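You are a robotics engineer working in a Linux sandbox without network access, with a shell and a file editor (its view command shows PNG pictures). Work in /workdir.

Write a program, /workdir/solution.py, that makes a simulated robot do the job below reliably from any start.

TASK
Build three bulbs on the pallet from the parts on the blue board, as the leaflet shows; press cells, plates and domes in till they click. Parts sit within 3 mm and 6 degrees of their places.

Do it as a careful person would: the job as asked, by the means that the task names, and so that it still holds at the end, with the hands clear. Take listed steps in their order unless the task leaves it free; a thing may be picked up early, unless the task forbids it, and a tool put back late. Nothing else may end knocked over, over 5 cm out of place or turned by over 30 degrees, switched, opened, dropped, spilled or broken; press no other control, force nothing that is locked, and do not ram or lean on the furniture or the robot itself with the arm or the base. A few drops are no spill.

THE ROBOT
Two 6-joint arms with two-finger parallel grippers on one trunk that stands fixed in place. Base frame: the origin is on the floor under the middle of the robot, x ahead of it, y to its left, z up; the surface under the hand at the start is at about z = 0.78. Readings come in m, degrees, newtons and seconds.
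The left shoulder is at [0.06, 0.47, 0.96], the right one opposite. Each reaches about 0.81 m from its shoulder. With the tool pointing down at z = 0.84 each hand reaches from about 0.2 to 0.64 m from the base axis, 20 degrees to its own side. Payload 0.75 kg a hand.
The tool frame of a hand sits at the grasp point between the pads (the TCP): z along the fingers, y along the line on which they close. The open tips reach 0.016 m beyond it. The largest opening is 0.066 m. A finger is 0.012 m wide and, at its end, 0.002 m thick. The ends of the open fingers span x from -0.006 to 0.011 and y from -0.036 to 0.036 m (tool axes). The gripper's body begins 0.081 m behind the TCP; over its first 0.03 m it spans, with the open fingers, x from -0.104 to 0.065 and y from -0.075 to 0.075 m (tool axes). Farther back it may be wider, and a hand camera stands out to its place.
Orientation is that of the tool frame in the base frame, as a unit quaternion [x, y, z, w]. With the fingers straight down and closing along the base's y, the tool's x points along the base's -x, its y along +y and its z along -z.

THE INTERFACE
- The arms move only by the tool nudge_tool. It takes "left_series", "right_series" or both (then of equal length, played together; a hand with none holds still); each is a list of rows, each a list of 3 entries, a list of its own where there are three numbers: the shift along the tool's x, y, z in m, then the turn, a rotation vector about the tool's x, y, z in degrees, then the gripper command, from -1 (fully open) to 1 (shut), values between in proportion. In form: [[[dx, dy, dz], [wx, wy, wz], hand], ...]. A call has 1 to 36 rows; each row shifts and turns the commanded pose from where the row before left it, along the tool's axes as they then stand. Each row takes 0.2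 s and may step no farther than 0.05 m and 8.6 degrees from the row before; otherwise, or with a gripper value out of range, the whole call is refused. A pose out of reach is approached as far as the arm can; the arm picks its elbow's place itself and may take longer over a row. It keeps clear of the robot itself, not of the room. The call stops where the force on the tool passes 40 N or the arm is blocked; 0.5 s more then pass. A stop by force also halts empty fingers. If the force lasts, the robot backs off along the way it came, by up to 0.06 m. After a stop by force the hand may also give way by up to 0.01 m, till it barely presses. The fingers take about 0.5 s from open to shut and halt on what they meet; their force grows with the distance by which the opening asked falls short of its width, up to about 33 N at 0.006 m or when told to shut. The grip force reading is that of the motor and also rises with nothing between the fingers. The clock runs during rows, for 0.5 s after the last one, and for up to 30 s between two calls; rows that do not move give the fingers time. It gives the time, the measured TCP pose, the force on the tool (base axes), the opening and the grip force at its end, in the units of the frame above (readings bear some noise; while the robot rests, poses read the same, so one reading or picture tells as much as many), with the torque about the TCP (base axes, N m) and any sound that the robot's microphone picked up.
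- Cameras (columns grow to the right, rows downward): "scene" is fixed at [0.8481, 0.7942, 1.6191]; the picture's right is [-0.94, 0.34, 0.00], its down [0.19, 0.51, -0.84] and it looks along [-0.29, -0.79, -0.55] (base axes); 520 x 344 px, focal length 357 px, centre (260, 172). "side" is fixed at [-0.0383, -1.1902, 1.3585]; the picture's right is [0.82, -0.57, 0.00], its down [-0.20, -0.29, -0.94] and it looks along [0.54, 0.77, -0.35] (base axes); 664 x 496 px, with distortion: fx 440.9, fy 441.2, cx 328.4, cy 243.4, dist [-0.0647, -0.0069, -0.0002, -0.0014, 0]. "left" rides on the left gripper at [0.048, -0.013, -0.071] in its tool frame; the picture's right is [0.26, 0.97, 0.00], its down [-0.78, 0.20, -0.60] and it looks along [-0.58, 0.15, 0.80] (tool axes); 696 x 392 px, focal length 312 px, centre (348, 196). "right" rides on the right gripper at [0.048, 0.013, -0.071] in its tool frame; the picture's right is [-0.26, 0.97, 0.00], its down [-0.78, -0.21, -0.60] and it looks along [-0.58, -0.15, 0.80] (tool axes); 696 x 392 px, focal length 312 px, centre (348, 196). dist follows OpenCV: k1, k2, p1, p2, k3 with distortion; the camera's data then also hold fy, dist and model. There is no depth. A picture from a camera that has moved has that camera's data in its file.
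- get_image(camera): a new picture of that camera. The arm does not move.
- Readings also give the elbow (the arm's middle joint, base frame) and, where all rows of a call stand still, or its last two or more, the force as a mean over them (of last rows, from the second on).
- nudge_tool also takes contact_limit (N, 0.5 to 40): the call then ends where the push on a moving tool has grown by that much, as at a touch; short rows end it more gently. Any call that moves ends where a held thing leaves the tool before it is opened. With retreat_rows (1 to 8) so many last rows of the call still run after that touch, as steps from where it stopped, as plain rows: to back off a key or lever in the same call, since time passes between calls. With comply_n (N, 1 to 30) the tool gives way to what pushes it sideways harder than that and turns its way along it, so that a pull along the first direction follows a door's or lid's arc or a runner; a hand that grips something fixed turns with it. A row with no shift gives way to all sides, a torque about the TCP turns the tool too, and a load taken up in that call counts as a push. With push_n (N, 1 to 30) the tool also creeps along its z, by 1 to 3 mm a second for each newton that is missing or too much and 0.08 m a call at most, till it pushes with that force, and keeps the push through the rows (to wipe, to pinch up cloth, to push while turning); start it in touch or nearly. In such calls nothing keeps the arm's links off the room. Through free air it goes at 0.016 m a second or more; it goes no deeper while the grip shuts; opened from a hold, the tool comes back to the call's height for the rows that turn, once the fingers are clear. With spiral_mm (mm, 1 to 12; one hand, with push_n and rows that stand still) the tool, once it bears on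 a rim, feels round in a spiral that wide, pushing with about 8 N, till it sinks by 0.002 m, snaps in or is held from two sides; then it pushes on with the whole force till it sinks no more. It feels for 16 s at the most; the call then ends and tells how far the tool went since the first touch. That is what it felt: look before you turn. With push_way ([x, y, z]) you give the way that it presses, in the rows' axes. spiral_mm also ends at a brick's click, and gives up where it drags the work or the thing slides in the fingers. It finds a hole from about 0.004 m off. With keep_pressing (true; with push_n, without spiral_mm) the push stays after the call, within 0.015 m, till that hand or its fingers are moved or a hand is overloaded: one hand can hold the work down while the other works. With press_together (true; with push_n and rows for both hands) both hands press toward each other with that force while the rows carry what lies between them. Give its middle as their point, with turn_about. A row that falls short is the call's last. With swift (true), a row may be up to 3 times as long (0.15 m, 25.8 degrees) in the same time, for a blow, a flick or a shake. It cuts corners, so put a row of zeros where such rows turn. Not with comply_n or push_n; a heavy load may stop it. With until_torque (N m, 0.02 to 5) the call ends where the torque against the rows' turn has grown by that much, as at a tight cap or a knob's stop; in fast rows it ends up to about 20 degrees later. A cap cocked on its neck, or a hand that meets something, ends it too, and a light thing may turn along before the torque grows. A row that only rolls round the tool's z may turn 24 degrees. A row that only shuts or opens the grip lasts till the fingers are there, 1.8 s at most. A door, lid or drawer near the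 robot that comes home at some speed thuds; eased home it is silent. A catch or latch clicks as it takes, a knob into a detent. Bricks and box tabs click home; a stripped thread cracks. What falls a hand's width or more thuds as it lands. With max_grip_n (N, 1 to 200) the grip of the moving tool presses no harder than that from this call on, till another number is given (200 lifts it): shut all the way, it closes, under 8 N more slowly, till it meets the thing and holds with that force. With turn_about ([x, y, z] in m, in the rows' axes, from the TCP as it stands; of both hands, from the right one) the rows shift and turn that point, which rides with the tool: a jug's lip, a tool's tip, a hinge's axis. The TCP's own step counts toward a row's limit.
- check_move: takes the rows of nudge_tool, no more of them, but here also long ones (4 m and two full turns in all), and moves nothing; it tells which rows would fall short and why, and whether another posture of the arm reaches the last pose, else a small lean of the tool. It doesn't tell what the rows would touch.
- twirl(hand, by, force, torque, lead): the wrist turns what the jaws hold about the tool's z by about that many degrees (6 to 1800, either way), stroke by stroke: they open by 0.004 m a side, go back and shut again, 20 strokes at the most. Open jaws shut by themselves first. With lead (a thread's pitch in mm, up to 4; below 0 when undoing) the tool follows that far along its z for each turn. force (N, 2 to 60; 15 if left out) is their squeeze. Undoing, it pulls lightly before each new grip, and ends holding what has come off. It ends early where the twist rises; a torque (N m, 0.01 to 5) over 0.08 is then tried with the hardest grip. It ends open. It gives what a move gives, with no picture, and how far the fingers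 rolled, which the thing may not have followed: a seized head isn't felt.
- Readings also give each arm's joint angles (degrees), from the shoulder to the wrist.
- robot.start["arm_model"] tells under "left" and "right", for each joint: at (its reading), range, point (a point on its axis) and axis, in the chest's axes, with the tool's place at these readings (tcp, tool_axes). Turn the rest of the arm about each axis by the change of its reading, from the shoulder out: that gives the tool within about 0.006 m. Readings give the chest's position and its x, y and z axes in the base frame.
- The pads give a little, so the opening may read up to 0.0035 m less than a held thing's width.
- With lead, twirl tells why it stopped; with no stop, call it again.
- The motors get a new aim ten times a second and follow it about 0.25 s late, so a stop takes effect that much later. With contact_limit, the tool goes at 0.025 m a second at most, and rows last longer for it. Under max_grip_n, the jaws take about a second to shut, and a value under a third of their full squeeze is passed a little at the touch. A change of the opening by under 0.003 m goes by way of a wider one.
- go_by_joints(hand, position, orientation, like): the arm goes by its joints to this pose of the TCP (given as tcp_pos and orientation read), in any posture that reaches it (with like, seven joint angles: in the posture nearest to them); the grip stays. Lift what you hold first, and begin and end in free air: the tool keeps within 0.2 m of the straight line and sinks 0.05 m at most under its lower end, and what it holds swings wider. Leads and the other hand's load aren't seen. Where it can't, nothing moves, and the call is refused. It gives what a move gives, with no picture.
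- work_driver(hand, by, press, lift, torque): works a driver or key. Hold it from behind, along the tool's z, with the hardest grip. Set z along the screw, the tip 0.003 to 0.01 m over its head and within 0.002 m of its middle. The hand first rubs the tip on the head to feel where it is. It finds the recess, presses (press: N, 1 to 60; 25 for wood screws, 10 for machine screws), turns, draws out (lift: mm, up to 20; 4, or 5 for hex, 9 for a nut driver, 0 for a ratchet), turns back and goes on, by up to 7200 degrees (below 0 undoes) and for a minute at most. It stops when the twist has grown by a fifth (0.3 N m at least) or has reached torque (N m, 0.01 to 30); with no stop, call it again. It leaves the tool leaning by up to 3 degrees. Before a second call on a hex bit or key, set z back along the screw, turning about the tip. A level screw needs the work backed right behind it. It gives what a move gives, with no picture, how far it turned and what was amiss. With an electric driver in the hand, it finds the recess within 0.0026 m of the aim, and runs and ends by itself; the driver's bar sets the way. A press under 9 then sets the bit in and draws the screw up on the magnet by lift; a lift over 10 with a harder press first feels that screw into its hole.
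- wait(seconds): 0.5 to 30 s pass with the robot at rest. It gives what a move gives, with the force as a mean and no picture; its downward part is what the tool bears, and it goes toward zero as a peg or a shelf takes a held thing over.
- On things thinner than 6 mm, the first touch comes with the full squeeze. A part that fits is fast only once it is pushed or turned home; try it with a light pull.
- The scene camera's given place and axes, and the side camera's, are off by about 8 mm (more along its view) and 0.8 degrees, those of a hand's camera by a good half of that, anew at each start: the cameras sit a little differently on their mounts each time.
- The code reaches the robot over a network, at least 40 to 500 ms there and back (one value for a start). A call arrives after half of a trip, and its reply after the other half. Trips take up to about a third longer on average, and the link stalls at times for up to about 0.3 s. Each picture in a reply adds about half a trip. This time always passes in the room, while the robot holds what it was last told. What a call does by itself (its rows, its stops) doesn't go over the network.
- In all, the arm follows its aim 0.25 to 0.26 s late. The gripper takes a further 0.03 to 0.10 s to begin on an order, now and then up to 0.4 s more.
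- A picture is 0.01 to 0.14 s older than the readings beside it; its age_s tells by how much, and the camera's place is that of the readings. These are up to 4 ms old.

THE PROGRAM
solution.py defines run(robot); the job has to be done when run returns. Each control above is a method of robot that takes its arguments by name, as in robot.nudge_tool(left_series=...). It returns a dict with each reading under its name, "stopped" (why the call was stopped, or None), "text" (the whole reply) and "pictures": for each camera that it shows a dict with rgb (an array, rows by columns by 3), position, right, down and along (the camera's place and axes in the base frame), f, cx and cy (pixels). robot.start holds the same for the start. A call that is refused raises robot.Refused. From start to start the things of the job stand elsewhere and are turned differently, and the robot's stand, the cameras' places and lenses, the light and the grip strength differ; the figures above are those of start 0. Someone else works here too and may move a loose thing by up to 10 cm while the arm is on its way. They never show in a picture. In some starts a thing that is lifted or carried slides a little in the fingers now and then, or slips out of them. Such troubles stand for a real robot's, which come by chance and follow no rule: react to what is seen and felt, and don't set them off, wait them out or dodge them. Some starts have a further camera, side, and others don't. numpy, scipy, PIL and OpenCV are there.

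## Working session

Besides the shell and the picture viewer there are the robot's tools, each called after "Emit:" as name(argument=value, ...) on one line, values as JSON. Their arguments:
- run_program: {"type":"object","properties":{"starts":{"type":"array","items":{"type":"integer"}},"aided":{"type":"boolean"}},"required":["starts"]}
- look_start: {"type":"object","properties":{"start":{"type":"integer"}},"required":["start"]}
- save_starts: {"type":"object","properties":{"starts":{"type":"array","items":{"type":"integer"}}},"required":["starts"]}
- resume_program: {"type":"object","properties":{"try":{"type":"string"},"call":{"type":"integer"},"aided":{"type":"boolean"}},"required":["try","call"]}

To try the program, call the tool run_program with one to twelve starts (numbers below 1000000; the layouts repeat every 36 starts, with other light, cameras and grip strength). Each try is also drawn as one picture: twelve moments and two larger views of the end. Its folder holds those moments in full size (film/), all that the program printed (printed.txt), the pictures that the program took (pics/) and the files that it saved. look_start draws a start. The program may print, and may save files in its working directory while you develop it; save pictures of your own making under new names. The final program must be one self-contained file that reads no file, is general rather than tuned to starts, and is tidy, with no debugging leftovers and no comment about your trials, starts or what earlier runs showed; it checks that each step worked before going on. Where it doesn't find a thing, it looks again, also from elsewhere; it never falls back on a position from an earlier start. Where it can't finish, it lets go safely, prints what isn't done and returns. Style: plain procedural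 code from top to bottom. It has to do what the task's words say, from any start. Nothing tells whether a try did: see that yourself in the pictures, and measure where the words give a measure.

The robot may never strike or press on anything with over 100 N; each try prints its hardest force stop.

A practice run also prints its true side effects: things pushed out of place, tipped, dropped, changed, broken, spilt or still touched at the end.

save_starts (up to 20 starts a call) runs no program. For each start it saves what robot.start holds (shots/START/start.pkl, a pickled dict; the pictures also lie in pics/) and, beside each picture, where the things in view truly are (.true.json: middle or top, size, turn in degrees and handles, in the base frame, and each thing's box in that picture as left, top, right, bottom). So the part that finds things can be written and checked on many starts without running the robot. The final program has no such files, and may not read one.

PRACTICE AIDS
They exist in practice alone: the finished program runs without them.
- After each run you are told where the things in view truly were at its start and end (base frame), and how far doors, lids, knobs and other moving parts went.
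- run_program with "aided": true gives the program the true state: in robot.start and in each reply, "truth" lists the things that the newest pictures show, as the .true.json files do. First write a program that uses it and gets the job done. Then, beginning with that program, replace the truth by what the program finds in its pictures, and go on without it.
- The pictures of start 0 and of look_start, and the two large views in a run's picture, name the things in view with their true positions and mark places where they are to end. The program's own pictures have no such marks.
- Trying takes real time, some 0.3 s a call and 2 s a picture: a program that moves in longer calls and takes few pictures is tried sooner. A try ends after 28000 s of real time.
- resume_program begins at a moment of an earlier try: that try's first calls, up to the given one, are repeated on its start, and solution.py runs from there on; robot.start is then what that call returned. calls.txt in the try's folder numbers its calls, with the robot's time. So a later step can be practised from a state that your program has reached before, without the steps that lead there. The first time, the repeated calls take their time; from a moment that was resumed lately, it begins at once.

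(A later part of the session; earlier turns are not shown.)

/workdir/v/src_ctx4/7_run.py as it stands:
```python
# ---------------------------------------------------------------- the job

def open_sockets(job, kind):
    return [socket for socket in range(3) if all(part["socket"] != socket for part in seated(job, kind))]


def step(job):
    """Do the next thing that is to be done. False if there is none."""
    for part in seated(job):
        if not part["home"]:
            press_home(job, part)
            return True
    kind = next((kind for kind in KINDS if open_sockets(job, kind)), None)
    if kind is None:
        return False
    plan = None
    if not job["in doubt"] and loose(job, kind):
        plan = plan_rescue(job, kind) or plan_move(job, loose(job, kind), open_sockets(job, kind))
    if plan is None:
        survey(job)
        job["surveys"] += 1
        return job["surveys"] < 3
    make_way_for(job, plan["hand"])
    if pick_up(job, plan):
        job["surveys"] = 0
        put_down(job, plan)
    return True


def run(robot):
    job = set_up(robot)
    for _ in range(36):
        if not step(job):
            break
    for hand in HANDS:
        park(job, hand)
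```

```bash
cd /workdir; cat src/4_plan.py src/5_go.py
```

```text
# ---------------------------------------------------------------- keeping clear

def box_points(low, high, step):
    """Points on the faces of a box."""
    grid = np.stack(np.meshgrid(*[np.linspace(a, b, int((b - a) / step) + 2) for a, b in zip(low, high)]), -1)
    return grid[((grid == low) | (grid == high)).any(-1)]


# The gripper in the tool's frame: its carriage, its two cameras and its wrist; and one finger.
GRIPPER_BODY = np.vstack([box_points((-0.03, -0.075, -0.1), (0.03, 0.075, -0.055), 0.02),
                          box_points((0.04, -0.035, -0.095), (0.065, 0.035, -0.065), 0.02),
                          box_points((-0.108, -0.03, -0.135), (-0.055, 0.03, -0.085), 0.02),
                          box_points((-0.035, -0.04, -0.24), (0.035, 0.04, -0.12), 0.035)])
FINGER = np.vstack([(1 - share) * corners[:4] + share * corners[4:] for share in np.linspace(0, 1, 7)
                    for corners in (FINGER_WEDGE, (FINGER_WEDGE + FINGER_WEDGE[[2, 3, 1, 0, 6, 7, 5, 4]]) / 2)])
# The table, the board, and what stands behind and beside the work: the belt's things, the press, the trays.
FURNITURE = [((-0.16, -9, 0), (9, 9, MAT_Z)),
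             ((-BOARD_HALF[0], -BOARD_HALF[1], 0), (*BOARD_HALF, BOARD_Z)),
             ((0.23, -9, 0), (9, 9, 0.87)), ((0.29, -9, 0), (9, 9, 9)),
             ((-0.16, -9, 0), (9, -0.57, 0.85)), ((-0.16, 0.62, 0), (9, 9, 0.87))]
# The slab that the robot's arms stand on, in the robot's frame.
SLAB = ((-9, -0.6, 0), (0.195, 0.6, 0.84))


def gripper_points(width):
    finger = FINGER + [0, width / 2, 0]
    return np.vstack([GRIPPER_BODY, finger, finger * [1, -1, 1]])


def socket_top(job, socket):
    return apply(job["pallet"], SOCKETS[socket])


def gaps(job, points, skip=(), furniture=FURNITURE):
    """About how far each point is from the nearest thing, the parts to be skipped aside."""
    gap = np.min([gap_to_box(points, *box) for box in furniture] + [
        gap_to_leaflet(job["leaflet"], points), gap_to_box(apply(inverse(job["left"]["base"]), points), *SLAB)], axis=0)
    low = points[..., 2] < 0.96
    spots = points[low]
    near = [gap[low], gap_to_box(apply(inverse(job["pallet"]), spots), (PALLET_X - PALLET_HALF[0], -PALLET_HALF[1], 0),
                                 (PALLET_X + PALLET_HALF[0], PALLET_HALF[1], PALLET_Z))]
    posts = HOLDERS + [(top[:2], SOCKET_RADII[0], top[2]) for top in apply(job["pallet"], SOCKETS)]
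    near += [np.maximum(np.hypot(spots[:, 0] - x, spots[:, 1] - y) - radius, spots[:, 2] - top)
             for (x, y), radius, top in posts]
    near += [gap_to_part(part, spots) for part in job["parts"] if not any(part is other for other in skip)]
    gap[low] = np.min(near, axis=0)
    return gap


def room_for(job, tools, width, skip=()):
    """For each pose of the tool, the room that is left beyond a margin that grows from the tips on."""
    points = gripper_points(width)
    margins = np.minimum(0.0015 + 0.08 * (FINGERTIP[2] - points[:, 2]), 0.012)
    return (gaps(job, np.array([apply(tool, points) for tool in tools]), skip) - margins).min(1)


# ---------------------------------------------------------------- ways to hold the parts

HOVER = 0.045


def make_grasp(kind, spot, depth, lean, width, grip, force, reads, cost=0.0):
    """Fingers that move along the part's y at a spot of it, lean about that line and reach so deep past
    it; their opening before, the grip that takes hold and its force, and what opening then reads."""
    axes = pointing(0, lean)
    tip = np.array(spot) + depth * axes[:, 2]
    return {"kind": kind, "tool": pose(tip - axes @ FINGERTIP, axes), "spot": np.array(spot), "lean": lean,
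            "width": width, "grip": grip, "force": force, "reads": reads, "cost": cost + (lean / 60) ** 2}


# A housing is held by fingers spread inside its mouth, or by its neck; a plate by its capacitor.
GRASPS = ([make_grasp("housing", (0.00032 * lean, 0, 0.053), 0, lean, 0.002, -1, 200, (0.026, 0.06))
           for lean in (-20, -10, 0, 10, 20, 30)]
          + [make_grasp("housing", (0, 0, 0.042), 0.002, lean, 0.064, 1, 20, (0.036, 0.056)) for lean in (65, 75, 90)]
          + [make_grasp("cell", (0, 0, 0.06), 0.003, lean, 0.036, 1, 200, (0.015, 0.027))
             for lean in (-75, -60, -45, -30, -15, 0, 15, 30, 45, 60, 75)]
          + [make_grasp("plate", (0, 0, 0.0088), 0.003, lean, 0.026, 1, 200, (0.007, 0.013))
             for lean in (-30, -15, 0, 15, 30, 45)]
          + [make_grasp("dome", DOME_CENTRE, -0.008, lean, FULL_OPENING, 1, 15, (0.052, 0.0652))
             for lean in (-30, -15, 0, 15, 30, 45)]
          + [make_grasp("press", (0, 0, 0.004 * abs(np.sin(np.radians(lean)))), 0, lean, 0, 1, 200, ())
             for lean in (-30, -15, 0, 15, 30, 42, 52)])


def backed_off(tool, distance=HOVER):
    return shifted(tool, -distance * tool[:3, 2])


def strain(arm, tool):
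    """What it costs the arm to work at a pose: it is least exact when stretched or near its limits."""
    length, twist, bend, roll = posture(arm, tool)
    if not reachable(arm, tool):
        return np.inf
    return sum(max(excess, 0) ** 2 for excess in (
        (length - 0.51) / 0.035, (0.25 - length) / 0.03, (abs(twist) - 40) / 40, (35 - bend) / 10, (bend - 108) / 8,
        (abs(roll) - 130) / 20, abs(roll) / 150, angle_between(tool[:3, 2], -UP) / 45))


def is_like(tool, other):
    return np.linalg.norm(tool[:3, 3] - other[:3, 3]) < 0.02 and abs(tool[:3, 1] @ other[:3, 1]) > 0.9


def working_poses(job, part, skip):
    """For each hand and grasp, the cheapest pose of the tool at a part that can be reached,
    left again and is clear of everything: {(hand, number of the grasp): (cost, pose)}."""
    best = {}
    for number, grasp in enumerate(GRASPS):
        if grasp["kind"] != part["kind"]:
            continue
        options = []
        for spin in np.arange(0, 360, 15):
            tool = part["pose"] @ pose(rotation=turn([0, 0, spin])) @ grasp["tool"]
            awkward = 3 * np.sin(np.radians(spin)) ** 2 if part.get("sided") else 0
            for hand in HANDS if tool[2, 2] < -0.15 else ():
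                cost = strain(job[hand], tool)
                if cost < np.inf and reachable(job[hand], shifted(tool, 0.03 * UP), stretch=0.597):
                    failures = sum(is_like(tool, failed) for failed in job["failed"])
                    options.append((cost + awkward + 6 * tool[2, 1] ** 2 + 3 * failures, hand, tool))
        if options:
            rooms = np.min([room_for(job, [backed_off(tool, back) for _, _, tool in options], grasp["width"], skip)
                            for back in (0, 0.02)], axis=0)
            for (cost, hand, tool), room in zip(options, rooms):
                cost += 4 * max(1 - room / 0.006, 0) ** 2
                if room > 0 and cost < best.get((hand, number), (np.inf,))[0]:
                    best[hand, number] = (cost, tool)
    return best


# ---------------------------------------------------------------- planning a move

# The height of each part's foot in a finished bulb.
SEAT_Z = {"housing": 0.813, "cell": 0.803, "plate": 0.879, "dome": 0.883}
RELAY_COST = 5.0


def seated(job, kind=None):
    return [part for part in job["parts"] if "socket" in part and kind in (None, part["kind"])]


def loose(job, kind):
    return [part for part in job["parts"] if "socket" not in part and part["kind"] == kind]


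def open_sockets(job, kind):
    return [socket for socket in range(3) if all(part["socket"] != socket for part in seated(job, kind))]


def kind_due(job):
    """The kind of part whose turn it is; None once all are in."""
    return next((kind for kind in KINDS if open_sockets(job, kind)), None)


def seat(job, kind, socket):
    """Where a part belongs in one of the bulbs."""
    housings = [part for part in seated(job, "housing") if part["socket"] == socket and kind != "housing"]
    over = apply(housings[0]["pose"], (SEAT_Z[kind] - SEAT_Z["housing"]) * UP) if housings else socket_top(job, socket)
    return {"kind": kind, "pose": pose([*over[:2], SEAT_Z[kind]]), "socket": socket}


def squatters(job, kind, socket):
    """The loose parts of a kind that lie askew on their seat in a bulb."""
    return [part for part in loose(job, kind) if overlap(part, seat(job, kind, socket))]


def seat_poses(job, kind, socket):
    """The poses in which a part can be let go at its seat; a cell drops the last of the way."""
    target = seat(job, kind, socket)
    if kind == "cell":
        target["pose"] = shifted(target["pose"], 0.017 * UP)
    return working_poses(job, target, squatters(job, kind, socket))


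def cheapest(picks, puts):
    """The cheapest hand and grasp that serve both ends of a move."""
    moves = [{"cost": picks[key][0] + puts[key][0] + GRASPS[key[1]]["cost"], "hand": key[0],
              "grasp": GRASPS[key[1]], "pick": picks[key][1], "put": puts[key][1]} for key in picks if key in puts]
    return min(moves, key=lambda option: option["cost"], default={"cost": np.inf})


def free_spots(job, part):
    """Upright poses of a part on the bare board with room around, the roomiest in each stretch of it."""
    xs, ys = np.meshgrid(np.arange(-0.11, 0.111, 0.01), np.arange(-0.36, 0.361, 0.01))
    feet = np.stack([xs, ys, np.full_like(xs, BOARD_Z)], -1).reshape(-1, 3)
    body = surface(part["kind"], 12)
    feet = feet[on_board(feet, -SHAPES[part["kind"]]["corners"][0, 0] * 0.8 - 0.004)]
    rooms = gaps(job, feet[:, None] + body[::5], [part], furniture=[]).min(1)
    spots = []
    for k in np.argsort(-rooms):
        if rooms[k] > 0.005 and all(np.linalg.norm(feet[k] - spot["pose"][:3, 3]) > 0.055 for spot in spots):
            spots.append({"kind": part["kind"], "pose": pose(feet[k]), "room": rooms[k]})
    return spots


def plan_relay(job, part, picks, puts):
    """The cheapest move to a free spot from which the part can go on to its seat."""
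    best = {"cost": np.inf}
    for spot in free_spots(job, part):
        there = working_poses(job, spot, [part])
        first = cheapest(picks, there)
        cost = first["cost"] + cheapest(there, puts)["cost"] + 3 * max(1 - spot["room"] / 0.015, 0) + RELAY_COST
        if cost < best["cost"]:
            best = dict(first, cost=cost, target=spot)
    return best


def plan_move(job, kind):
    """The next move that brings a part of this kind into or nearer to its seat."""
    parts, sockets = loose(job, kind), open_sockets(job, kind)
    parts, sockets = next(((squatters(job, kind, socket), [socket]) for socket in sockets
                           if squatters(job, kind, socket)), (parts, sockets))
    picks = [working_poses(job, part, [part]) for part in parts]
    puts = [seat_poses(job, kind, socket) for socket in sockets]
    direct = [[cheapest(pick, put) for put in puts] for pick in picks]
    pairs = zip(*linear_sum_assignment([[min(option["cost"], 15) for option in row] for row in direct]))
    for i, j in sorted(pairs, key=lambda pair: -min([cost for cost, _ in puts[pair[1]].values()], default=0)):
        best = dict(direct[i][j], target=seat(job, kind, sockets[j]))
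        if best["cost"] > RELAY_COST + 4 and picks[i]:
            best = min(best, plan_relay(job, parts[i], picks[i], puts[j]), key=lambda option: option["cost"])
        if best["cost"] < np.inf:
            return dict(best, part=parts[i])
    return None


def plan_rescue(job, kind):
    """A move that fetches a later part from where the seated parts of this kind would shut it in."""
    later = dict(job, parts=job["parts"] + [seat(job, kind, socket) for socket in open_sockets(job, kind)])
    for part in job["parts"]:
        if "socket" in part or part["kind"] == kind or np.linalg.norm(middle(part)[:2] - socket_top(job, 1)[:2]) > 0.25:
            continue
        now, then = [working_poses(state, part, [part]) for state in (job, later)]
        if now and min([cost for cost, _ in then.values()], default=np.inf) > min(cost for cost, _ in now.values()) + 4:
            plan = plan_relay(later, part, now, seat_poses(later, part["kind"], 1))
            if plan["cost"] < np.inf:
                return dict(plan, part=part)
    return None
# ---------------------------------------------------------------- getting about

def within_reach(arm, read):
    """A reading itself, or else the same drawn in towards the shoulder."""
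    span = wrist_state(arm, read)[:3]
    most = np.sqrt(0.597 ** 2 - span[2] ** 2)
    return shifted(read, unit(span * [1, 1, 0]) * min(most - np.hypot(*span[:2]), 0))


def crossing(arm, start, end):
    """Readings on the straight way between two, with the wrist's joints turning evenly."""
    first, last = wrist_state(arm, start), wrist_state(arm, end)
    count = int(max(np.linalg.norm(end[:3, 3] - start[:3, 3]) / 0.035, np.linalg.norm(last[3:] - first[3:]) / 7)) + 2
    return [within_reach(arm, pose(place, tool_axes(arm, state)))
            for place, state in zip(np.linspace(start[:3, 3], end[:3, 3], count), np.linspace(first, last, count))]


def carried_points(job, hand):
    """Points on the gripper and on what it holds, in the tool's frame."""
    held = job[hand]["held"]
    load = apply(held["pose"], surface(held["kind"], 8)) if held else np.zeros((0, 3))
    return np.r_[gripper_points(max(opening(job, hand), (1 - job[hand]["grip"]) * FULL_OPENING / 2)), load]


def travel(job, hand, target):
    """Rise, cross over as low as is safe and come down to the target. False if the arm was stopped."""
    arm = job[hand]
    ends = read_pose(job["reply"], hand), pose_to_read(arm, target)
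    points, options = carried_points(job, hand), []
    for height in np.arange(min(end[2, 3] for end in ends), 1.12, 0.015):
        path = crossing(arm, *[shifted(end, UP * max(height - end[2, 3], 0)) for end in ends])
        gap = gaps(job, np.array([apply(true_pose(arm, read), points) for read in path])).min()
        options.append((min(gap, 0.022) - 0.02 * height, path))
        if gap > 0.022:
            break
    path = max(options, key=lambda option: option[0])[1]
    return follow(job, hand, line(ends[0], path[0], 0.025) + path + path[-1:] + line(path[-1], ends[1], 0.018))


def park(job, hand):
    arm = job[hand]
    place = apply(arm["base"], arm["shoulder"] + [0.22, 0, 0.12])
    if np.linalg.norm(tool_pose(job, hand)[:3, 3] - place) > 0.04:
        travel(job, hand, pose(place, pointing(outward(arm, place))))


def make_way_for(job, hand):
    park(job, HANDS[1 - HANDS.index(hand)])


# ---------------------------------------------------------------- looking

def viewing_pose(arm, target, distance, slant, yaw):
    """The tool's pose that shows the target just above the fingertips, seen at this slant."""
    axes = pointing(yaw, slant - 20)
    return pose(target - distance * pointing(yaw, slant)[:, 2] - axes @ arm["read_mount"][:3, 3], axes)


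def viewing_poses(job, spots, height, count):
    """Poses of the hands, drawn anew each time, that together show these spots best and from all sides."""
    random, options, gains = job["random"], [], []
    for hand in HANDS:
        arm = job[hand]
        for target in random.choice(spots, 12 * count + 150):
            slant, yaw = random.uniform(0, 40), 0.7 * outward(arm, target) + random.uniform(-50, 50)
            tool = viewing_pose(arm, target, height / np.cos(np.radians(slant)), slant, yaw)
            if strain(arm, tool) < 10 and gaps(job, apply(tool, gripper_points(FULL_OPENING)[::5])).min() > height / 6:
                view = dict(arm["lens"], frame=tool @ arm["mount"])
                rays = spots - view["frame"][:3, 3]
                sharpness = sample(view["free"], project(view, spots)) * (height / np.linalg.norm(rays, axis=1)) ** 3
                gains.append(sharpness[:, None, None] * (np.eye(3) - unit(rays)[:, :, None] * unit(rays)[:, None]))
                options.append((hand, tool))
    known, chosen = 0.1 * np.eye(3), []
    while options and len(chosen) < count:
        best = np.argmin((np.linalg.det(known + np.array(gains)) ** -0.15).sum(1))
        known = known + gains.pop(best)
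        chosen.append(options.pop(best))
    return sorted(chosen, key=lambda option: (option[0], -option[1][1, 3]))


def overview_poses(job):
    xs, ys = np.meshgrid(*[np.arange(*span, 0.05) for span in WORK_AREA])
    spots = np.stack([xs, ys, np.full_like(xs, 0.81)], -1).reshape(-1, 3)
    return viewing_poses(job, spots[gap_to_leaflet(job["leaflet"], spots) > 0], 0.33, 20)


def clear_of(view, parts):
    """The mask of the pixels that neither the fingers nor these parts hide."""
    hidden = np.zeros_like(view["free"])
    for part in parts:
        points = apply(part["pose"], surface(part["kind"]))
        if ((points - view["frame"][:3, 3]) @ view["frame"][:3, 2]).min() > 0.005:
            fill_hull(hidden, project(view, points))
    return view["free"] * (1 - cv2.dilate(hidden, np.ones((7, 7), np.uint8)))


def in_world(view, arm, held):
    return dict(held, pose=view["frame"] @ inverse(arm["mount"]) @ held["pose"])


def look(job, hand):
    """Take a picture with a hand's camera, and learn from the landmarks in it."""
    arm = job[hand]
    view = snapshot(job, hand)
    view["clear"] = clear_of(view, job["parts"] + ([in_world(view, arm, arm["held"])] if arm["held"] else []))
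    allow_drift(arm, 0.0003, 0.03)
    view["fit"] = learn_errors(arm, [view], np.r_[BOARD_MARKS, pallet_marks(job["pallet"])], (6, 4, 2))
    add_colours(view, arm["board"])
    return view


def tour(job, poses, shoot=look):
    """Take a picture at each of these poses."""
    views = []
    for hand, tool in poses:
        make_way_for(job, hand)
        job[hand]["grip"] = -1.0
        travel(job, hand, tool)
        views.append(shoot(job, hand))
    return views


def look_closely(job, place):
    return tour(job, viewing_poses(job, np.r_[circle(place, 0.035, 8), [place + 0.035 * UP]], 0.2, 3))


# ---------------------------------------------------------------- taking stock

def is_in_seat(part, seat_pose):
    miss = part["pose"][:3, 3] - seat_pose[:3, 3]
    return np.linalg.norm(miss[:2]) < 0.003 and abs(miss[2]) < 0.004 and tilt(part["pose"]) < 6


def peering_into(view, housing):
    """The picture with all of a housing masked out but what its mouth shows."""
    hidden = np.zeros_like(view["free"])
    fill_hull(hidden, project(view, apply(housing["pose"], surface("housing"))))
    fill_hull(hidden, project(view, apply(housing["pose"], circle(BORE[0][-2] * UP, BORE[1][-2], 24))), 0)
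    return dict(view, free=view["free"] * (1 - hidden))


def fit_on_seat(job, kind, socket, views):
    """The best fit of a part that is in its seat in a bulb, or lies askew on it."""
    target = seat(job, kind, socket)["pose"]
    views = views_of(views, apply(target, SHAPES[kind]["middle"]))[:6]
    if kind == "cell":
        views = [peering_into(view, seat(job, "housing", socket)) for view in views]
    raised = shifted(target, (0.02 if kind == "cell" else 0.007) * UP)
    guesses = [target] + [raised @ turned_about(0.01 * UP, 15 * way) for way in spokes(8)]
    fits = [fit_part(kind, guess, views, reaches) for guess in guesses for reaches in ((10, 7, 5, 3, 2, 2), (4, 3, 2, 2))]
    part = dict(max(fits, key=merit), views=views)
    if is_in_seat(part, target):
        part.update(socket=socket, home=kind == "housing")
    return part


def take_stock(job, views, least):
    """Replace all that is known of the loose parts by what these pictures show with at least this merit."""
    wanted, due = {kind: 3 - len(seated(job, kind)) for kind in KINDS}, kind_due(job)
    found = [part for socket in open_sockets(job, due) for part in [fit_on_seat(job, due, socket, views)]
             if merit(part) > 0.65]
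    found += [part for part in find_parts(job, views, wanted, seated(job) + found) if merit(part) > least]
    job["parts"] = seated(job) + [part for kind in KINDS
                                  for part in [part for part in found if part["kind"] == kind][:wanted[kind]]]


def sort_out(job, views):
    """Take stock from an overview, and look more closely at what is unsure or may hide in a bulb."""
    take_stock(job, views, 0.4)
    due = kind_due(job)
    unsure = [part for kind in KINDS for part in loose(job, kind) if merit(part) < 0.75]
    if due and sum(merit(part) > 0.75 for part in loose(job, due)) < len(open_sockets(job, due)):
        unsure += [seat(job, due, socket) for socket in open_sockets(job, due)]
    if unsure:
        take_stock(job, views + [view for part in unsure for view in look_closely(job, middle(part))], 0.6)
    job["in doubt"] = False


def survey(job):
    """Look over the whole work area anew, from other places than the last time."""
    sort_out(job, tour(job, overview_poses(job)))


def calibrate_hand(job, hand, poses):
    """Calibrate a hand on the board. Gives the pictures that it took, or none if it failed."""
    views = tour(job, [option for option in poses if option[0] == hand], snapshot)
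    travel(job, hand, max(views, key=lambda view: (blueness(view) > 0.12).sum())["tool"])
    set_grip(job, hand, 0.0)
    views.append(snapshot(job, hand))
    if not calibrate(job[hand], views):
        return []
    job[hand]["board"] = board_colour(views)
    for view in views:
        add_colours(view, job[hand]["board"])
    return views


def set_up(job):
    """Find the board, calibrate both hands on it and find what is on it. False if the board is not found."""
    start = job["robot"].start
    scene = make_view(start["pictures"]["scene"], picture_pose(start["pictures"]["scene"]))
    board = find_board([scene] + [job[hand]["lens"] for hand in HANDS])
    for hand in HANDS:
        job[hand]["base"] = inverse(board)
    poses, overview = overview_poses(job), []
    for hand in HANDS:
        views = calibrate_hand(job, hand, poses) or calibrate_hand(job, hand, overview_poses(job))
        if not views:
            return False
        overview += views
    job["leaflet"] = find_leaflet(overview)
    sort_out(job, overview)
    return True
```

```bash
cd /workdir; cat src/6_do.py src/7_run.py dbg.py off.py lg
```

```text
# ---------------------------------------------------------------- picking up

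def aligned(frame, onto):
    """The frame moved onto another's origin and axis, with as little spin as can be."""
    return pose(onto[:3, 3], turn_onto(frame[:3, 2], onto[:3, 2]) @ frame[:3, :3])


def forget(job, part):
    job["parts"] = [other for other in job["parts"] if other is not part]


def refit(part, view):
    """Sharpen a part's pose with a new picture, or follow it if it has been shifted a little.
    False if the picture does not show the part there."""
    kind, views = part["kind"], [view] + part.get("views", [])[:5]
    stayed = fit_part(kind, part["pose"], views, (5, 3, 2, 2), (0.002, 0.002, 0.001, 3, 3, 3))
    here = merit(fit_part(kind, stayed["pose"], [view], (2, 2), (0.0004, 0.0004, 0.0004, 0.5, 0.5, 0.5)))
    moved = max([fit_part(kind, part["pose"], [view], reaches, (0.005, 0.005, 0.0004, 1, 1, 5))
                 for reaches in ((25, 16, 12, 8, 5, 3, 2, 2), (9, 5, 3, 2, 2))], key=merit)
    if max(here, merit(moved)) < 0.55:
        return False
    part.update(level_on_pad(dict(stayed, views=views) if here > 0.75 * merit(moved) else dict(moved, views=[view])))
    return True


def take_hold(job, hand):
    """Shut on a part or spread in it. A housing creeps off fingers that spread hard, so those then ease."""
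    grasp = job[hand]["held"]["grasp"]
    set_grip(job, hand, grasp["grip"], max_grip_n=grasp["force"])
    if grasp["grip"] < 0:
        set_grip(job, hand, grip_for(opening(job, hand) + 0.0015))


def is_holding(job, hand):
    """Whether the fingers halt where the part is; eased ones have to feel for it."""
    if job[hand]["held"]["grasp"]["grip"] < 0:
        take_hold(job, hand)
    return fingers_halted(job, hand)


def fingers_halted(job, hand):
    low, high = job[hand]["held"]["grasp"]["reads"]
    return low < opening(job, hand) < high


def check_hold(job, hand):
    """Measure how the part sits in the fingers. It is taken to have slid only if that fits clearly better."""
    held = job[hand]["held"]
    view = dict(look(job, hand), frame=job[hand]["mount"])
    swing = 0.5 if held["kind"] == "dome" else 6
    fits = [fit_part(held["kind"], held["pose"], [view], reaches, (shift, 0.0007, shift, swing, swing, swing),
                     held["grasp"]["spot"])
            for shift, reaches in ((0.001, (4, 3, 2, 2)), (0.003, (12, 8, 5, 3, 2, 2)), (0.006, (30, 20, 12, 7, 4, 2, 2)))]
    fit = held["fit"] = max(fits, key=lambda fit: merit(fit) + 0.08 * (fit is fits[0]))
    if merit(fit) > 0.4:
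        held["pose"] = fit["pose"]


def let_go(job, hand, width):
    """Bring the fingers to this opening and draw them back."""
    job[hand]["held"] = None
    set_grip(job, hand, grip_for(width))
    tool = tool_pose(job, hand)
    clear = shifted(backed_off(tool, 0.01), 0.01 * UP)
    move(job, hand, clear, shifted(backed_off(clear, 0.025), 0.015 * UP), pace=0.008)


def pick_up(job, plan):
    """Look at the part once more, grip it and lift it. True if it is then in the hand."""
    hand, grasp, part = plan["hand"], plan["grasp"], plan["part"]
    job[hand]["grip"] = grip_for(grasp["width"])
    planned = plan["pick"] @ inverse(grasp["tool"])
    if travel(job, hand, backed_off(plan["pick"])) and refit(part, look(job, hand)):
        frame = aligned(planned, part["pose"])
        if np.linalg.norm(apply(frame, grasp["spot"]) - apply(planned, grasp["spot"])) > 0.008:
            return False
        tool = frame @ grasp["tool"]
        if settle(job, hand, tool, FINGERTIP, tool[:3, 2], (0.0013, 0.0015), 9):
            job[hand]["held"] = {"kind": part["kind"], "pose": inverse(tool_pose(job, hand)) @ frame, "grasp": grasp}
            take_hold(job, hand)
            lifted = shifted(tool_pose(job, hand), 0.04 * UP)
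            if fingers_halted(job, hand) and move(job, hand, lifted, pace=0.007) and fingers_halted(job, hand):
                forget(job, part)
                check_hold(job, hand)
                return True
        let_go(job, hand, grasp["width"])
    job["failed"].append(plan["pick"])
    job["in doubt"] = True
    return False


# ---------------------------------------------------------------- putting down

RIM_Z = SEAT_Z["housing"] + SHAPES["housing"]["height"]
# For each kind of part, how high its foot is when it is lined up just clear of its seat, when it
# has surely entered it and at the deepest that it is to go in the fingers; and the most force to use.
FITTING = {"housing": (0.826, 0.8185, 0.815, 3), "cell": (0.827, 0.8195, 0.817, 2),
           "plate": (0.888, 0, 0.875, 11), "dome": (0.889, 0, 0.879, 11)}
# Where to aim, one try after the other, if a part does not go in.
AIMS = np.r_[np.zeros((2, 3)), 0.0015 * spokes(3), -0.0025 * spokes(3)]
PRESS_HEIGHT = {"cell": 0.073, "plate": 0.015, "dome": 0.04}


def held_pose(job, hand):
    return tool_pose(job, hand) @ job[hand]["held"]["pose"]


def tool_for(job, plan, height):
    """The tool's pose at which the held part is upright over where it is aimed, its foot at this height."""
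    held = job[plan["hand"]]["held"]["pose"]
    return aligned(plan["put"] @ held, pose([*plan["aim"][:2], height])) @ inverse(held)


def lower(job, plan, height, within, tries, free=True):
    hand = plan["hand"]
    return settle(job, hand, tool_for(job, plan, height), job[hand]["held"]["pose"][:3, 3], -UP, within, tries, free)


def press(job, hand, target, point, most):
    """Press a point of the tool down to its place at the target, the harder the longer it is held up,
    till it is there or something clicks."""
    clicks, force, before = job["clicks"], 2.0, np.inf
    for _ in range(16):
        height = -miss_at(job, hand, target, point)[2]
        force, before = force * (1.55 if height > before - 0.0007 else 1), height
        if height < 0 or force > 1.1 * most or not bear_down(job, hand, target, point, force) or job["clicks"] > clicks:
            break


def bring_over(job, plan):
    """Carry the part to just above its target, and measure its hold again there. False if that fails."""
    hand, target = plan["hand"], plan["target"]
    height = BOARD_Z if "socket" not in target else SOCKETS[0][2] if target["kind"] == "housing" else RIM_Z
    if not travel(job, hand, tool_for(job, plan, height + 0.02)) or not is_holding(job, hand):
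        return False
    check_hold(job, hand)
    return True


def put_in(job, plan):
    """Lower the held part to its target; press a plate or a dome till it clicks. True if it may be let go."""
    hand, kind, clicks = plan["hand"], plan["target"]["kind"], job["clicks"]
    if "socket" not in plan["target"]:
        lower(job, plan, BOARD_Z + 0.004, (0.002, 0.002), 6)
        lower(job, plan, BOARD_Z - 0.0005, (0.003, 0.001), 3, free=False)
        return held_pose(job, hand)[2, 3] < BOARD_Z + 0.004
    clear, entered, deepest, force = FITTING[kind]
    lower(job, plan, clear, (0.001, 0.0016), 10)
    lower(job, plan, max(deepest, SEAT_Z[kind] + 0.002), (0.003, 0.002), 1, free=False)
    if job["clicks"] == clicks and fingers_halted(job, hand):
        press(job, hand, tool_for(job, plan, deepest), job[hand]["held"]["pose"][:3, 3], force)
    return job["clicks"] > clicks or held_pose(job, hand)[2, 3] < entered


def check_housing(job, hand, part):
    """See whether a housing that has been let go stands squarely in its socket."""
    fit = fit_on_seat(job, "housing", part["socket"], [look(job, hand)])
    if "socket" not in fit or merit(fit) < 0.75:
        fit = fit_on_seat(job, "housing", part["socket"], look_closely(job, middle(part)))
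    forget(job, part)
    if merit(fit) > 0.6:
        job["parts"].append(fit)
    else:
        job["in doubt"] = True


def put_down(job, plan):
    """Put the held part at its target, let go and see where it has come to rest."""
    hand, target, clicks = plan["hand"], plan["target"], job["clicks"]
    for aside in AIMS:
        plan["aim"] = target["pose"][:3, 3] + aside
        if not fingers_halted(job, hand) or bring_over(job, plan) and put_in(job, plan):
            break
    lost = not fingers_halted(job, hand)
    part = dict(target, pose=aligned(held_pose(job, hand), target["pose"]))
    let_go(job, hand, opening(job, hand) + 0.007 if target["kind"] == "cell" and not lost else plan["grasp"]["width"])
    part["home"] = job["clicks"] > clicks
    if lost and not part["home"]:
        job["in doubt"] = True
        return
    job["parts"].append(part)
    if "socket" not in part:
        job["in doubt"] |= not refit(part, look(job, hand))
    elif part["kind"] == "housing":
        check_housing(job, hand, part)


def press_home(job, part):
    """Press on a part's top with shut fingers. If it does not click, it counts as loose again."""
    top = shifted(seat(job, part["kind"], part["socket"])["pose"], PRESS_HEIGHT[part["kind"]] * UP)
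    poses = working_poses(job, {"kind": "press", "pose": top}, [part])
    clicks = job["clicks"]
    if poses:
        (hand, _), (_, tool) = min(poses.items(), key=lambda item: item[1][0] + GRASPS[item[0][1]]["cost"])
        make_way_for(job, hand)
        job[hand]["grip"] = 1.0
        if travel(job, hand, shifted(tool, 0.026 * UP)):
            settle(job, hand, shifted(tool, 0.004 * UP), FINGERTIP, -UP, (0.0015, 0.002), 6)
            press(job, hand, shifted(tool, -0.013 * UP), FINGERTIP, 18)
            move(job, hand, shifted(tool, 0.036 * UP), pace=0.01)
        job["failed"] += [tool] * (job["clicks"] == clicks)
    part["home"] = job["clicks"] > clicks
    if not part["home"]:
        del part["socket"]
        job["in doubt"] = True
# ---------------------------------------------------------------- the job

def step(job):
    """Do the next thing that is to be done. False if there is none, or no way to do it is found."""
    for part in seated(job):
        if not part["home"]:
            press_home(job, part)
            return True
    kind = kind_due(job)
    if kind is None:
        return False
    plan = None
    if not job["in doubt"] and loose(job, kind):
        plan = plan_rescue(job, kind) or plan_move(job, kind)
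    if plan is None:
        job["surveys"] += 1
        if job["surveys"] > 4:
            return False
        survey(job)
        return True
    make_way_for(job, plan["hand"])
    if pick_up(job, plan):
        job["surveys"] = 0
        put_down(job, plan)
    return True


def new_job(robot):
    return {"robot": robot, "reply": robot.start, "random": np.random.default_rng(0), "clicks": 0, "surveys": 0,
            "in doubt": False, "parts": [], "failed": [], "pallet": np.eye(4), "leaflet": leaflet_pose(0.15, 0, 0),
            **{hand: new_arm(robot.start, hand) for hand in HANDS}}


def run(robot):
    job = new_job(robot)
    if set_up(job):
        for _ in range(45):
            if not step(job):
                break
    for hand in HANDS:
        park(job, hand)
"""development harness: logs, checkpoints and truth comparison round core.py"""
import core,pickle,time,sys,os
from core import *
np.set_printoptions(precision=1,suppress=True,linewidth=170,floatmode='fixed')
NAMES={'white housing':'housing','wired cell':'cell','light plate':'plate','opal dome':'dome'}
LOG=open('log.txt','w')
def log(*a): print(*a,file=LOG,flush=True)
class Counted:
    def __init__(s,robot,n=0): s.r=robot;s.n=n;s.start=robot.start;s.truth=robot.start.get('truth');s.Refused=robot.Refused;s.pics=0;s.t=0
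    def __getattr__(s,k):
        f=getattr(s.r,k)
        def g(**a):
            r=f(**a);s.n+=1;s.t=r.get('t',s.t)
            if k=='get_image': s.truth=r.get('truth');s.pics+=1;jumps(s.truth,r)
            if r.get('stopped') or r.get('heard'): log('      call',s.n,k,{q:v for q,v in a.items() if 'series' not in q and q!='push_way'},'stopped:',r.get('stopped'),'heard:',r.get('heard'))
            return r
        return g
S={}
def jumps(T,r):
    seen=S.setdefault('seen',{})
    for t in T or []:
        if 'centre' not in t or 'b0' not in S or not (t['name'] in NAMES or t['name'] in('bulb pallet','blue kit board','bulb leaflet')): continue
        c=np.array(t['centre'])-S['b0'];L=seen.setdefault(t['name'],[]);job=S.get('job')
        if job and any(job[h]['held'] and np.linalg.norm(tool_pose(job,h)[:3,3]-c)<.075 for h in HANDS): continue
        if not any(np.linalg.norm(c-d)<(.006 if t['name'] in NAMES else .0025) for d in L):
            L.append(c)
            if job and not (t['name'] in NAMES and np.hypot(*(np.array(SOCKETS)-c)[:,:2].T).min()<.003): log('      NEW',t['name'],c*1000,'tilt',t['tilt'],'yaw',t['yaw'])
def truth_of(job,part):
    T=job['robot'].truth
    if not T or 'b0' not in S: return ''
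    m=middle(part) if part['kind']!='cell' else apply(part['pose'],UP*.037)
    L=[t for t in T if NAMES.get(t['name'])==part['kind']]
    if not L: return 'no truth'
    t=min(L,key=lambda t:np.linalg.norm(np.array(t['centre'])-S['b0']-m))
    return 'err %s tilt %.1f/%d foot %.0f'%((m-(np.array(t['centre'])-S['b0']))*1000,tilt(part['pose']),t['tilt'],t['foot_top_z'][0]*1000)
def wrap(name):
    def deco(f):
        old=getattr(core,name)
        setattr(core,name,lambda *a,**k:f(old,*a,**k))
    return deco
def strip(o):
    if isinstance(o,dict): return {k:strip(v) for k,v in o.items() if k not in('robot','shares','white','blue','clear')} if 'rgb' not in o or 'frame' not in o else S.setdefault('vc',{}).setdefault(id(o),(o,{k:v for k,v in o.items() if k not in('shares','white','blue','clear')}))[1]
    if isinstance(o,list): return [strip(v) for v in o]
    return o
def checkpoint(job):
    n=job['robot'].n;j=strip({k:v for k,v in job.items() if k!='reply'});j['reply']={k:v for k,v in job['reply'].items() if k!='pictures'}
    pool=S.setdefault('pool',{})
    for p in j['parts']:
        ids=[]
        for v in p.get('views',[]):
            if 'file' not in v: v['file']=os.path.abspath('view_%d_%d.pkl'%(n,len(pool)));pool[v['file']]=1;pickle.dump(v,open(v['file'],'wb'))
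            ids.append(v['file'])
        p['views']=ids
    pickle.dump((j,S.get('b0')),open('ck_%d.pkl'%n,'wb'))
def load_ck(path):
    job,S['b0']=pickle.load(open(path,'rb'));cache={}
    for p in job['parts']:
        for f in p['views']:
            if f not in cache: cache[f]=v=pickle.load(open(f,'rb'));add_colours(v,job[v['hand']]['board'])
        p['views']=[cache[f] for f in p['views']]
    if S['b0'] is None: del S['b0']
    return job
@wrap('step')
def _(old,job):
    checkpoint(job);log('STEP call',job['robot'].n,'t %.0f'%job['robot'].t,'cpu %.0f'%time.process_time());S['job']=job
    return old(job)
@wrap('take_stock')
def _(old,job,views,least):
    old(job,views,least);S['job']=job
    log('stock',' | '.join('%s %s t%.0f m%.2f'%(p['kind'][0],(middle(p)[:2]*1000).round().astype(int),tilt(p['pose']),merit(p)) for p in job['parts'] if 'socket' not in p))
    for name,L in S.get('seen',{}).items():
        for c in L if name in NAMES and 'first' not in S else []:
            if not any(p['kind']==NAMES[name] and np.linalg.norm(middle(p)-c)<.012 for p in job['parts']): log('  MISSED',name,c*1000)
    S['first']=1
@wrap('pick_up')
def _(old,job,plan):
    g=plan['grasp'];t=plan['target']
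    log('  PLAN',plan['hand'],g['kind'],'w%.0f lean %d cost %.1f'%(g['width']*1000,g['lean'],plan['cost']),'from',plan['part']['pose'][:3,3]*1000,'t%.0f'%tilt(plan['part']['pose']),'to',t.get('socket',t['pose'][:3,3]*1000),'wrist',np.array(posture(job[plan['hand']],plan['pick']))*[1000,1,1,1],np.array(posture(job[plan['hand']],plan['put']))*[1000,1,1,1])
    r=old(job,plan);log('  picked',r);return r
@wrap('look')
def _(old,job,hand):
    e=tool_pose(job,hand);v=old(job,hand);S['last']=v
    log('    look pic',job['robot'].pics,'call',job['robot'].n,'marks',v.get('fit'),'shift',step_between(e,tool_pose(job,hand))[:3]*1000);return v
@wrap('refit')
def _(old,part,view,*a,**k):
    p=part['pose'];r=old(part,view,*a,**k)
    log('    refit',part['kind'],r,'merit %.2f'%(merit(part) if 'support' in part else 0),'moved',step_between(p,aligned(p,part['pose']))*[1000,1000,1000,1,1,1],'foot',part['pose'][:3,3]*1000,truth_of(S['job'],part));return r
@wrap('check_hold')
def _(old,job,hand):
    h=job[hand]['held'];p=h['pose'];r=old(job,hand);w=dict(h,pose=held_pose(job,hand))
    log('    hold pic %d merit %.2f seen %d open %.1f'%(job['robot'].pics,merit(h['fit']),h['fit']['seen'],opening(job,hand)*1000),'moved',step_between(p,aligned(p,h['pose']))*[1000,1000,1000,1,1,1],truth_of(job,w));return r
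@wrap('settle')
def _(old,job,hand,target,point,*a,**k):
    n=job['robot'].n;S['trace']=[miss_at(job,hand,target,point)];r=old(job,hand,target,point,*a,**k)
    R=turn([0,0,outward(job[hand],target[:3,3])]);log('    trace',' '.join('%.1f,%.1f,%.1f'%tuple(m[:3]@R*1000) for m in S['trace']))
    log('    settle',r,job['robot'].n-n,'calls miss',miss_at(job,hand,target,point)*[1000,1000,1000,1,1,1],'z %.1f'%(apply(tool_pose(job,hand),point)[2]*1000));return r
@wrap('advance')
def _(old,job,hand,target,point,*a,**k):
    r=old(job,hand,target,point,*a,**k);S.setdefault('trace',[]).append(miss_at(job,hand,target,point));return r
@wrap('bear_down')
def _(old,job,hand,target,point,force):
    r=old(job,hand,target,point,force);R=turn([0,0,outward(job[hand],tool_pose(job,hand)[:3,3])])
    log('    bear',force,'miss',miss_at(job,hand,target,point)[:3]@R*1000,'F',np.array(job['reply'][hand+'_ft_force'])@R);return r
@wrap('put_in')
def _(old,job,plan):
    r=old(job,plan);log('  PUT',plan['target']['kind'],'aim',(plan['aim']-plan['target']['pose'][:3,3])[:2]*1000,r,'foot',(held_pose(job,plan['hand'])-plan['target']['pose'])[:3,3]*1000,'open %.1f'%(opening(job,plan['hand'])*1000));return r
@wrap('fit_on_seat')
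def _(old,job,kind,socket,views):
    p=old(job,kind,socket,views);log('    onseat',kind,socket,'views',len(p['views']),'merit %.2f'%merit(p),'socket' in p,(p['pose']-seat(job,kind,socket)['pose'])[:3,3]*1000,'tilt %.1f'%tilt(p['pose']),truth_of(job,p) if merit(p)>.6 and 'robot' in job else '');return p
@wrap('look_closely')
def _(old,job,place):
    log('  CLOSE',place*1000,'from pic',job['robot'].pics+1);return old(job,place)
@wrap('press_home')
def _(old,job,part):
    old(job,part);log('  PRESS',part['kind'],part['home'])
@wrap('survey')
def _(old,job):
    log('  SURVEY');old(job)
@wrap('calibrate')
def _(old,arm,views):
    r=old(arm,views);log('  calibrate',r,arm['errors'][:6]);return r
@wrap('set_grip')
def _(old,job,hand,grip,**k):
    r=old(job,hand,grip,**k)
    if k: log('    grip %.1f'%(opening(job,hand)*1000))
    return r
def upgrade(job):
    job.setdefault('failed',[]);job.setdefault('random',np.random.default_rng(0));job.setdefault('surveys',0);job.setdefault('in doubt',False)
    for h in HANDS:
        if 'lens' not in job[h]:
            v=dict(rgb=np.zeros((392,696,3),np.uint8),f=312.,centre=np.array([347.5,195.5]));v['free']=free_of_fingers(v,job[h]['mount'],.066);job[h]['lens']=v
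def summary(job):
    print('END',' '.join('%s%d'%(k[0],sum(bool(p.get('home')) for p in seated(job,k))) for k in KINDS),'calls',job['robot'].n,'t %.0f cpu %.0f'%(job['robot'].t,time.process_time()))
def run(robot,resume=None,steps=None):
    if steps:
        st=core.step;c=iter(range(99));core.step=lambda job:st(job) if next(c)<steps else checkpoint(job) or log('STOP call',job['robot'].n)
    T=robot.start.get('truth')
    if T and not resume: S['b0']=np.array([t for t in T if t['name']=='blue kit board'][0]['centre'][:2]+[0]);jumps(T,None);log('board',S['b0']*1000)
    if resume:
        job=load_ck('/workdir/runs/%s/ck_%d.pkl'%resume);job['robot']=Counted(robot,resume[1]);S['job']=job
        upgrade(job);core.new_job=lambda r:job;core.set_up=lambda j:True
    try: core.run(Counted(robot))
    finally:
        if 'job' in S: summary(S['job'])
"""offline helpers: rebuild views from a run's pictures"""
import sys,pickle,glob,os,json
os.chdir('/workdir/v');sys.path.insert(0,'/workdir')
import dbg,core,geo
from core import *
from PIL import Image
np.set_printoptions(precision=1,suppress=True,linewidth=170,floatmode='fixed')
def rundir(r): return glob.glob('/workdir/runs/%s'%r)[0]
def ck(r,n):
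    job=dbg.load_ck('%s/ck_%d.pkl'%(rundir(r),n));dbg.upgrade(job);return job
def view_of(job,r,num,width=.066):
    f=glob.glob('%s/pics/%03d_*.png'%(rundir(r),num))[0];hand=f[:-4].split('_')[-1];arm=job[hand]
    pic=json.load(open(f[:-4]+'.json'));pic['rgb']=np.array(Image.open(f).convert('RGB'))
    v=make_view(pic,None);v.update(hand=hand,width=width,read=picture_pose(pic)@inverse(arm['read_mount']))
    v.update(frame=camera_pose(arm,v),free=free_of_fingers(v,arm['mount'],width));add_colours(v,arm['board']);return v
def draw(v,parts,s=3,crop=None,r=.055,size=400):
    im=cv2.resize(v['rgb'],None,fx=s,fy=s,interpolation=cv2.INTER_CUBIC)
    for p in parts:
        P,_=outline(p['kind'],apply(inverse(p['pose']),v['frame'][:3,3]))
        for u in (project(v,apply(p['pose'],P))+.5)*s-.5: cv2.circle(im,tuple(int(round(a)) for a in u),max(1,s-1),(255,0,0),-1)
    if crop is not None:
        u=project(v,crop)*s;R=int(r*v['f']/((crop-v['frame'][:3,3])@v['frame'][:3,2])*s)
        im=cv2.resize(cv2.getRectSubPix(im,(2*R,2*R),(float(u[0]),float(u[1]))),(size,size),interpolation=cv2.INTER_AREA)
    return im
def pic(job,r,k,width=.066):
    """k-th picture (1-based) of a run"""
    f=sorted(glob.glob('%s/pics/*.png'%rundir(r)),key=lambda f:int(os.path.basename(f).split('_')[0]))
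    f=[g for g in f if int(os.path.basename(g).split('_')[0])>0]
    return view_of(job,r,int(os.path.basename(f[k-1]).split('_')[0]),width)
def pics(job,r,a,b): return [pic(job,r,k) for k in range(a,b+1)]
def crops(V,c,parts=(),r=.05,size=200):
    out=[]
    for v in V:
        u=project(v,c)
        if 0<u[0]<696 and 0<u[1]<392 and sample(v['free'],u[None])[0]: out.append(draw(v,parts,2,c,r,size))
    return out
#!/bin/bash
# lg RUN_start [from [to]] : short log between call numbers
awk -v a=${2:-0} -v b=${3:-9999} '/^STEP/{n=$3} n>=a&&n<=b' /workdir/runs/$1/log.txt | grep -vE "${X:-look pic|trace}" | cut -c1-${W:-190}
```

```bash
cd /workdir; ls runs/034_start134 | head -50; X="look pic|trace|settle|bear " W=170 ./lg 034_start134 | grep -n -E "STEP|PLAN|picked|NEW|SURVEY|stock|stopped|PRESS" | head -80
```

```text
calls.txt
ck_104.pkl
ck_126.pkl
ck_167.pkl
ck_188.pkl
ck_198.pkl
ck_218.pkl
ck_224.pkl
ck_266.pkl
ck_308.pkl
ck_350.pkl
ck_371.pkl
ck_386.pkl
ck_436.pkl
ck_48.pkl
ck_486.pkl
ck_536.pkl
ck_586.pkl
ck_75.pkl
film
film.png
log.txt
pics
printed.txt
solution.py
view_104_25.pkl
view_126_26.pkl
view_167_27.pkl
view_167_28.pkl
view_167_29.pkl
view_266_30.pkl
view_266_31.pkl
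view_266_32.pkl
view_266_33.pkl
view_266_34.pkl
view_266_35.pkl
view_266_36.pkl
view_266_37.pkl
view_266_38.pkl
view_266_39.pkl
view_266_40.pkl
view_266_41.pkl
view_266_42.pkl
view_266_43.pkl
view_266_44.pkl
view_266_45.pkl
view_266_46.pkl
view_266_47.pkl
view_266_48.pkl
view_266_49.pkl
7:stock h [-53 256] t0 m0.99 | h [ 98 183] t0 m0.97 | h [123 348] t81 m0.87 | c [-102  182] t0 m1.11 | c [-60 431] t93 m1.10 | c [-115   79] t1 m0.96 | p [ -47 -222] t17 m1
8:STEP call 48 t 106 cpu 16
9:  PLAN left housing w64 lean 75 cost 10.9 from [ 90.8 332.5 802.9] t81 to 0 wrist [522.6  -6.1  68.1 -52.7] [ 503.0  100.2   54.3 -128.1]
13:  picked True
19:STEP call 75 t 187 cpu 26
20:  PLAN right housing w2 lean 30 cost 2.4 from [-52.8 256.0 789.1] t0 to 1 wrist [546.7  -4.7  41.8   9.2] [421.5 -28.5  33.3  52.4]
24:  picked True
29:STEP call 104 t 254 cpu 30
30:  PLAN left housing w2 lean 30 cost 6.3 from [ 97.9 182.9 788.8] t0 to [-20.0  80.0 788.0] wrist [506.9   2.5  34.5  -4.5] [522.9   2.1  37.1  -3.9]
34:  picked True
38:      NEW white housing [-18.0  81.0 824.0] tilt 0 yaw 166.0
40:STEP call 126 t 315 cpu 38
41:  PLAN right housing w2 lean 0 cost 0.0 from [-17.7  80.6 788.1] t1 to 2 wrist [512.1  -0.5  67.5  25.2] [457.9  -0.0  63.7   1.4]
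45:  picked True
52:STEP call 167 t 404 cpu 42
53:  PLAN right cell w36 lean 15 cost 2.4 from [-101.7  181.8  788.8] t0 to 1 wrist [526.9 -14.3  62.7  62.4] [474.5 -12.7  56.3  51.1]
57:  picked True
60:STEP call 188 t 459 cpu 59
61:      call 197 nudge_tool {} stopped: None heard: snap
62:  PRESS cell True
63:STEP call 198 t 477 cpu 125
64:  PLAN right cell w36 lean 0 cost 1.5 from [-115.0   78.8  788.1] t1 to 2 wrist [466.2  -0.1  62.6 -36.0] [460.3   0.0  65.5 -13.4]
68:  picked True
71:STEP call 218 t 540 cpu 139
72:      call 223 nudge_tool {} stopped: None heard: snap
73:  PRESS cell True
74:STEP call 224 t 552 cpu 139
75:  SURVEY
77:stock c [-60 431] t91 m1.11 | p [ -46 -222] t17 m1.05 | p [-107 -104] t16 m1.01 | p [  38 -226] t19 m1.00 | d [  -9 -424] t1 m1.11 | d [ 161 -335] t1 m1.09 | d [  62 -322
78:STEP call 266 t 690 cpu 179
79:  SURVEY
81:stock c [-60 431] t93 m1.06 | p [ -46 -222] t17 m1.03 | p [  38 -226] t19 m1.02 | p [-106 -104] t16 m0.96 | d [ 161 -335] t2 m1.11 | d [  -9 -424] t1 m1.08 | d [  62 -322
82:STEP call 308 t 835 cpu 197
83:  SURVEY
85:stock c [-60 431] t92 m1.07 | p [ -47 -222] t17 m1.02 | p [-106 -104] t16 m1.00 | p [  38 -226] t19 m0.97 | d [  -9 -424] t1 m1.10 | d [ 161 -335] t1 m1.08 | d [  62 -322
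86:STEP call 350 t 990 cpu 250
87:  PLAN left cell w36 lean 75 cost 20.3 from [-55.3 398.4 793.0] t92 to [-100.0  140.0  788.0] wrist [267.5 -34.1  31.9 -91.5] [489.3 -78.2  80.6 131.9]
91:  picked True
94:      NEW wired cell [-100.0  139.0  825.0] tilt 0 yaw 123.0
96:STEP call 371 t 1062 cpu 264
97:  PLAN right cell w36 lean 15 cost 2.4 from [-99.9 140.0 788.0] t0 to 0 wrist [468.7  -2.3  46.5   7.3] [525.9   3.9  59.1 -14.5]
99:      call 381 nudge_tool {} stopped: None heard: thud
101:  picked False
102:STEP call 386 t 1105 cpu 267
103:  SURVEY
104:      NEW wired cell [-266.0  186.0  150.0] tilt 92 yaw 29.0
106:stock p [ -46 -222] t17 m1.03 | p [-107 -104] t16 m1.02 | p [  38 -226] t19 m0.99 | d [  -9 -424] t1 m1.11 | d [ 161 -335] t1 m1.04 | d [  62 -322] t0 m1.03
109:stock p [ -46 -222] t17 m1.03 | p [-107 -104] t17 m1.01 | p [  38 -226] t19 m0.95 | d [  -9 -424] t1 m1.11 | d [ 161 -335] t1 m1.04 | d [  62 -322] t0 m0.98
110:STEP call 436 t 1236 cpu 275
111:  SURVEY
113:stock p [ -46 -222] t17 m1.03 | p [-107 -104] t16 m1.01 | p [  38 -226] t19 m0.96 | d [  -9 -424] t2 m1.09 | d [ 161 -335] t1 m1.08 | d [  62 -322] t0 m1.01
116:stock p [ -46 -222] t17 m1.03 | p [-107 -104] t16 m1.01 | p [  38 -226] t19 m0.96 | d [  -9 -424] t2 m1.09 | d [ 161 -335] t1 m1.08 | d [  62 -322] t0 m1.01
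117:STEP call 486 t 1371 cpu 284
118:  SURVEY
120:stock p [ -46 -222] t17 m1.03 | p [-107 -104] t16 m1.00 | p [  38 -226] t20 m0.99 | d [  -9 -424] t1 m1.11 | d [ 161 -335] t1 m1.10 | d [  62 -322] t0 m0.99
123:stock p [ -46 -222] t17 m1.02 | p [-107 -104] t16 m1.00 | p [  38 -226] t20 m0.99 | d [  -9 -424] t1 m1.09 | d [ 161 -335] t1 m1.08 | d [  62 -322] t0 m0.95
124:STEP call 536 t 1508 cpu 291
125:  SURVEY
127:stock p [ -46 -222] t17 m1.01 | p [-107 -104] t16 m1.01 | p [  38 -226] t20 m0.97 | d [ 161 -335] t1 m1.08 | d [  -9 -424] t2 m1.07 | d [  62 -322] t0 m0.96
130:stock p [ -46 -222] t17 m1.00 | p [-107 -104] t17 m0.98 | p [  38 -226] t19 m0.92 | d [  -9 -424] t2 m1.07 | d [ 161 -335] t1 m1.04 | d [  62 -322] t0 m0.92
131:STEP call 586 t 1644 cpu 301
```

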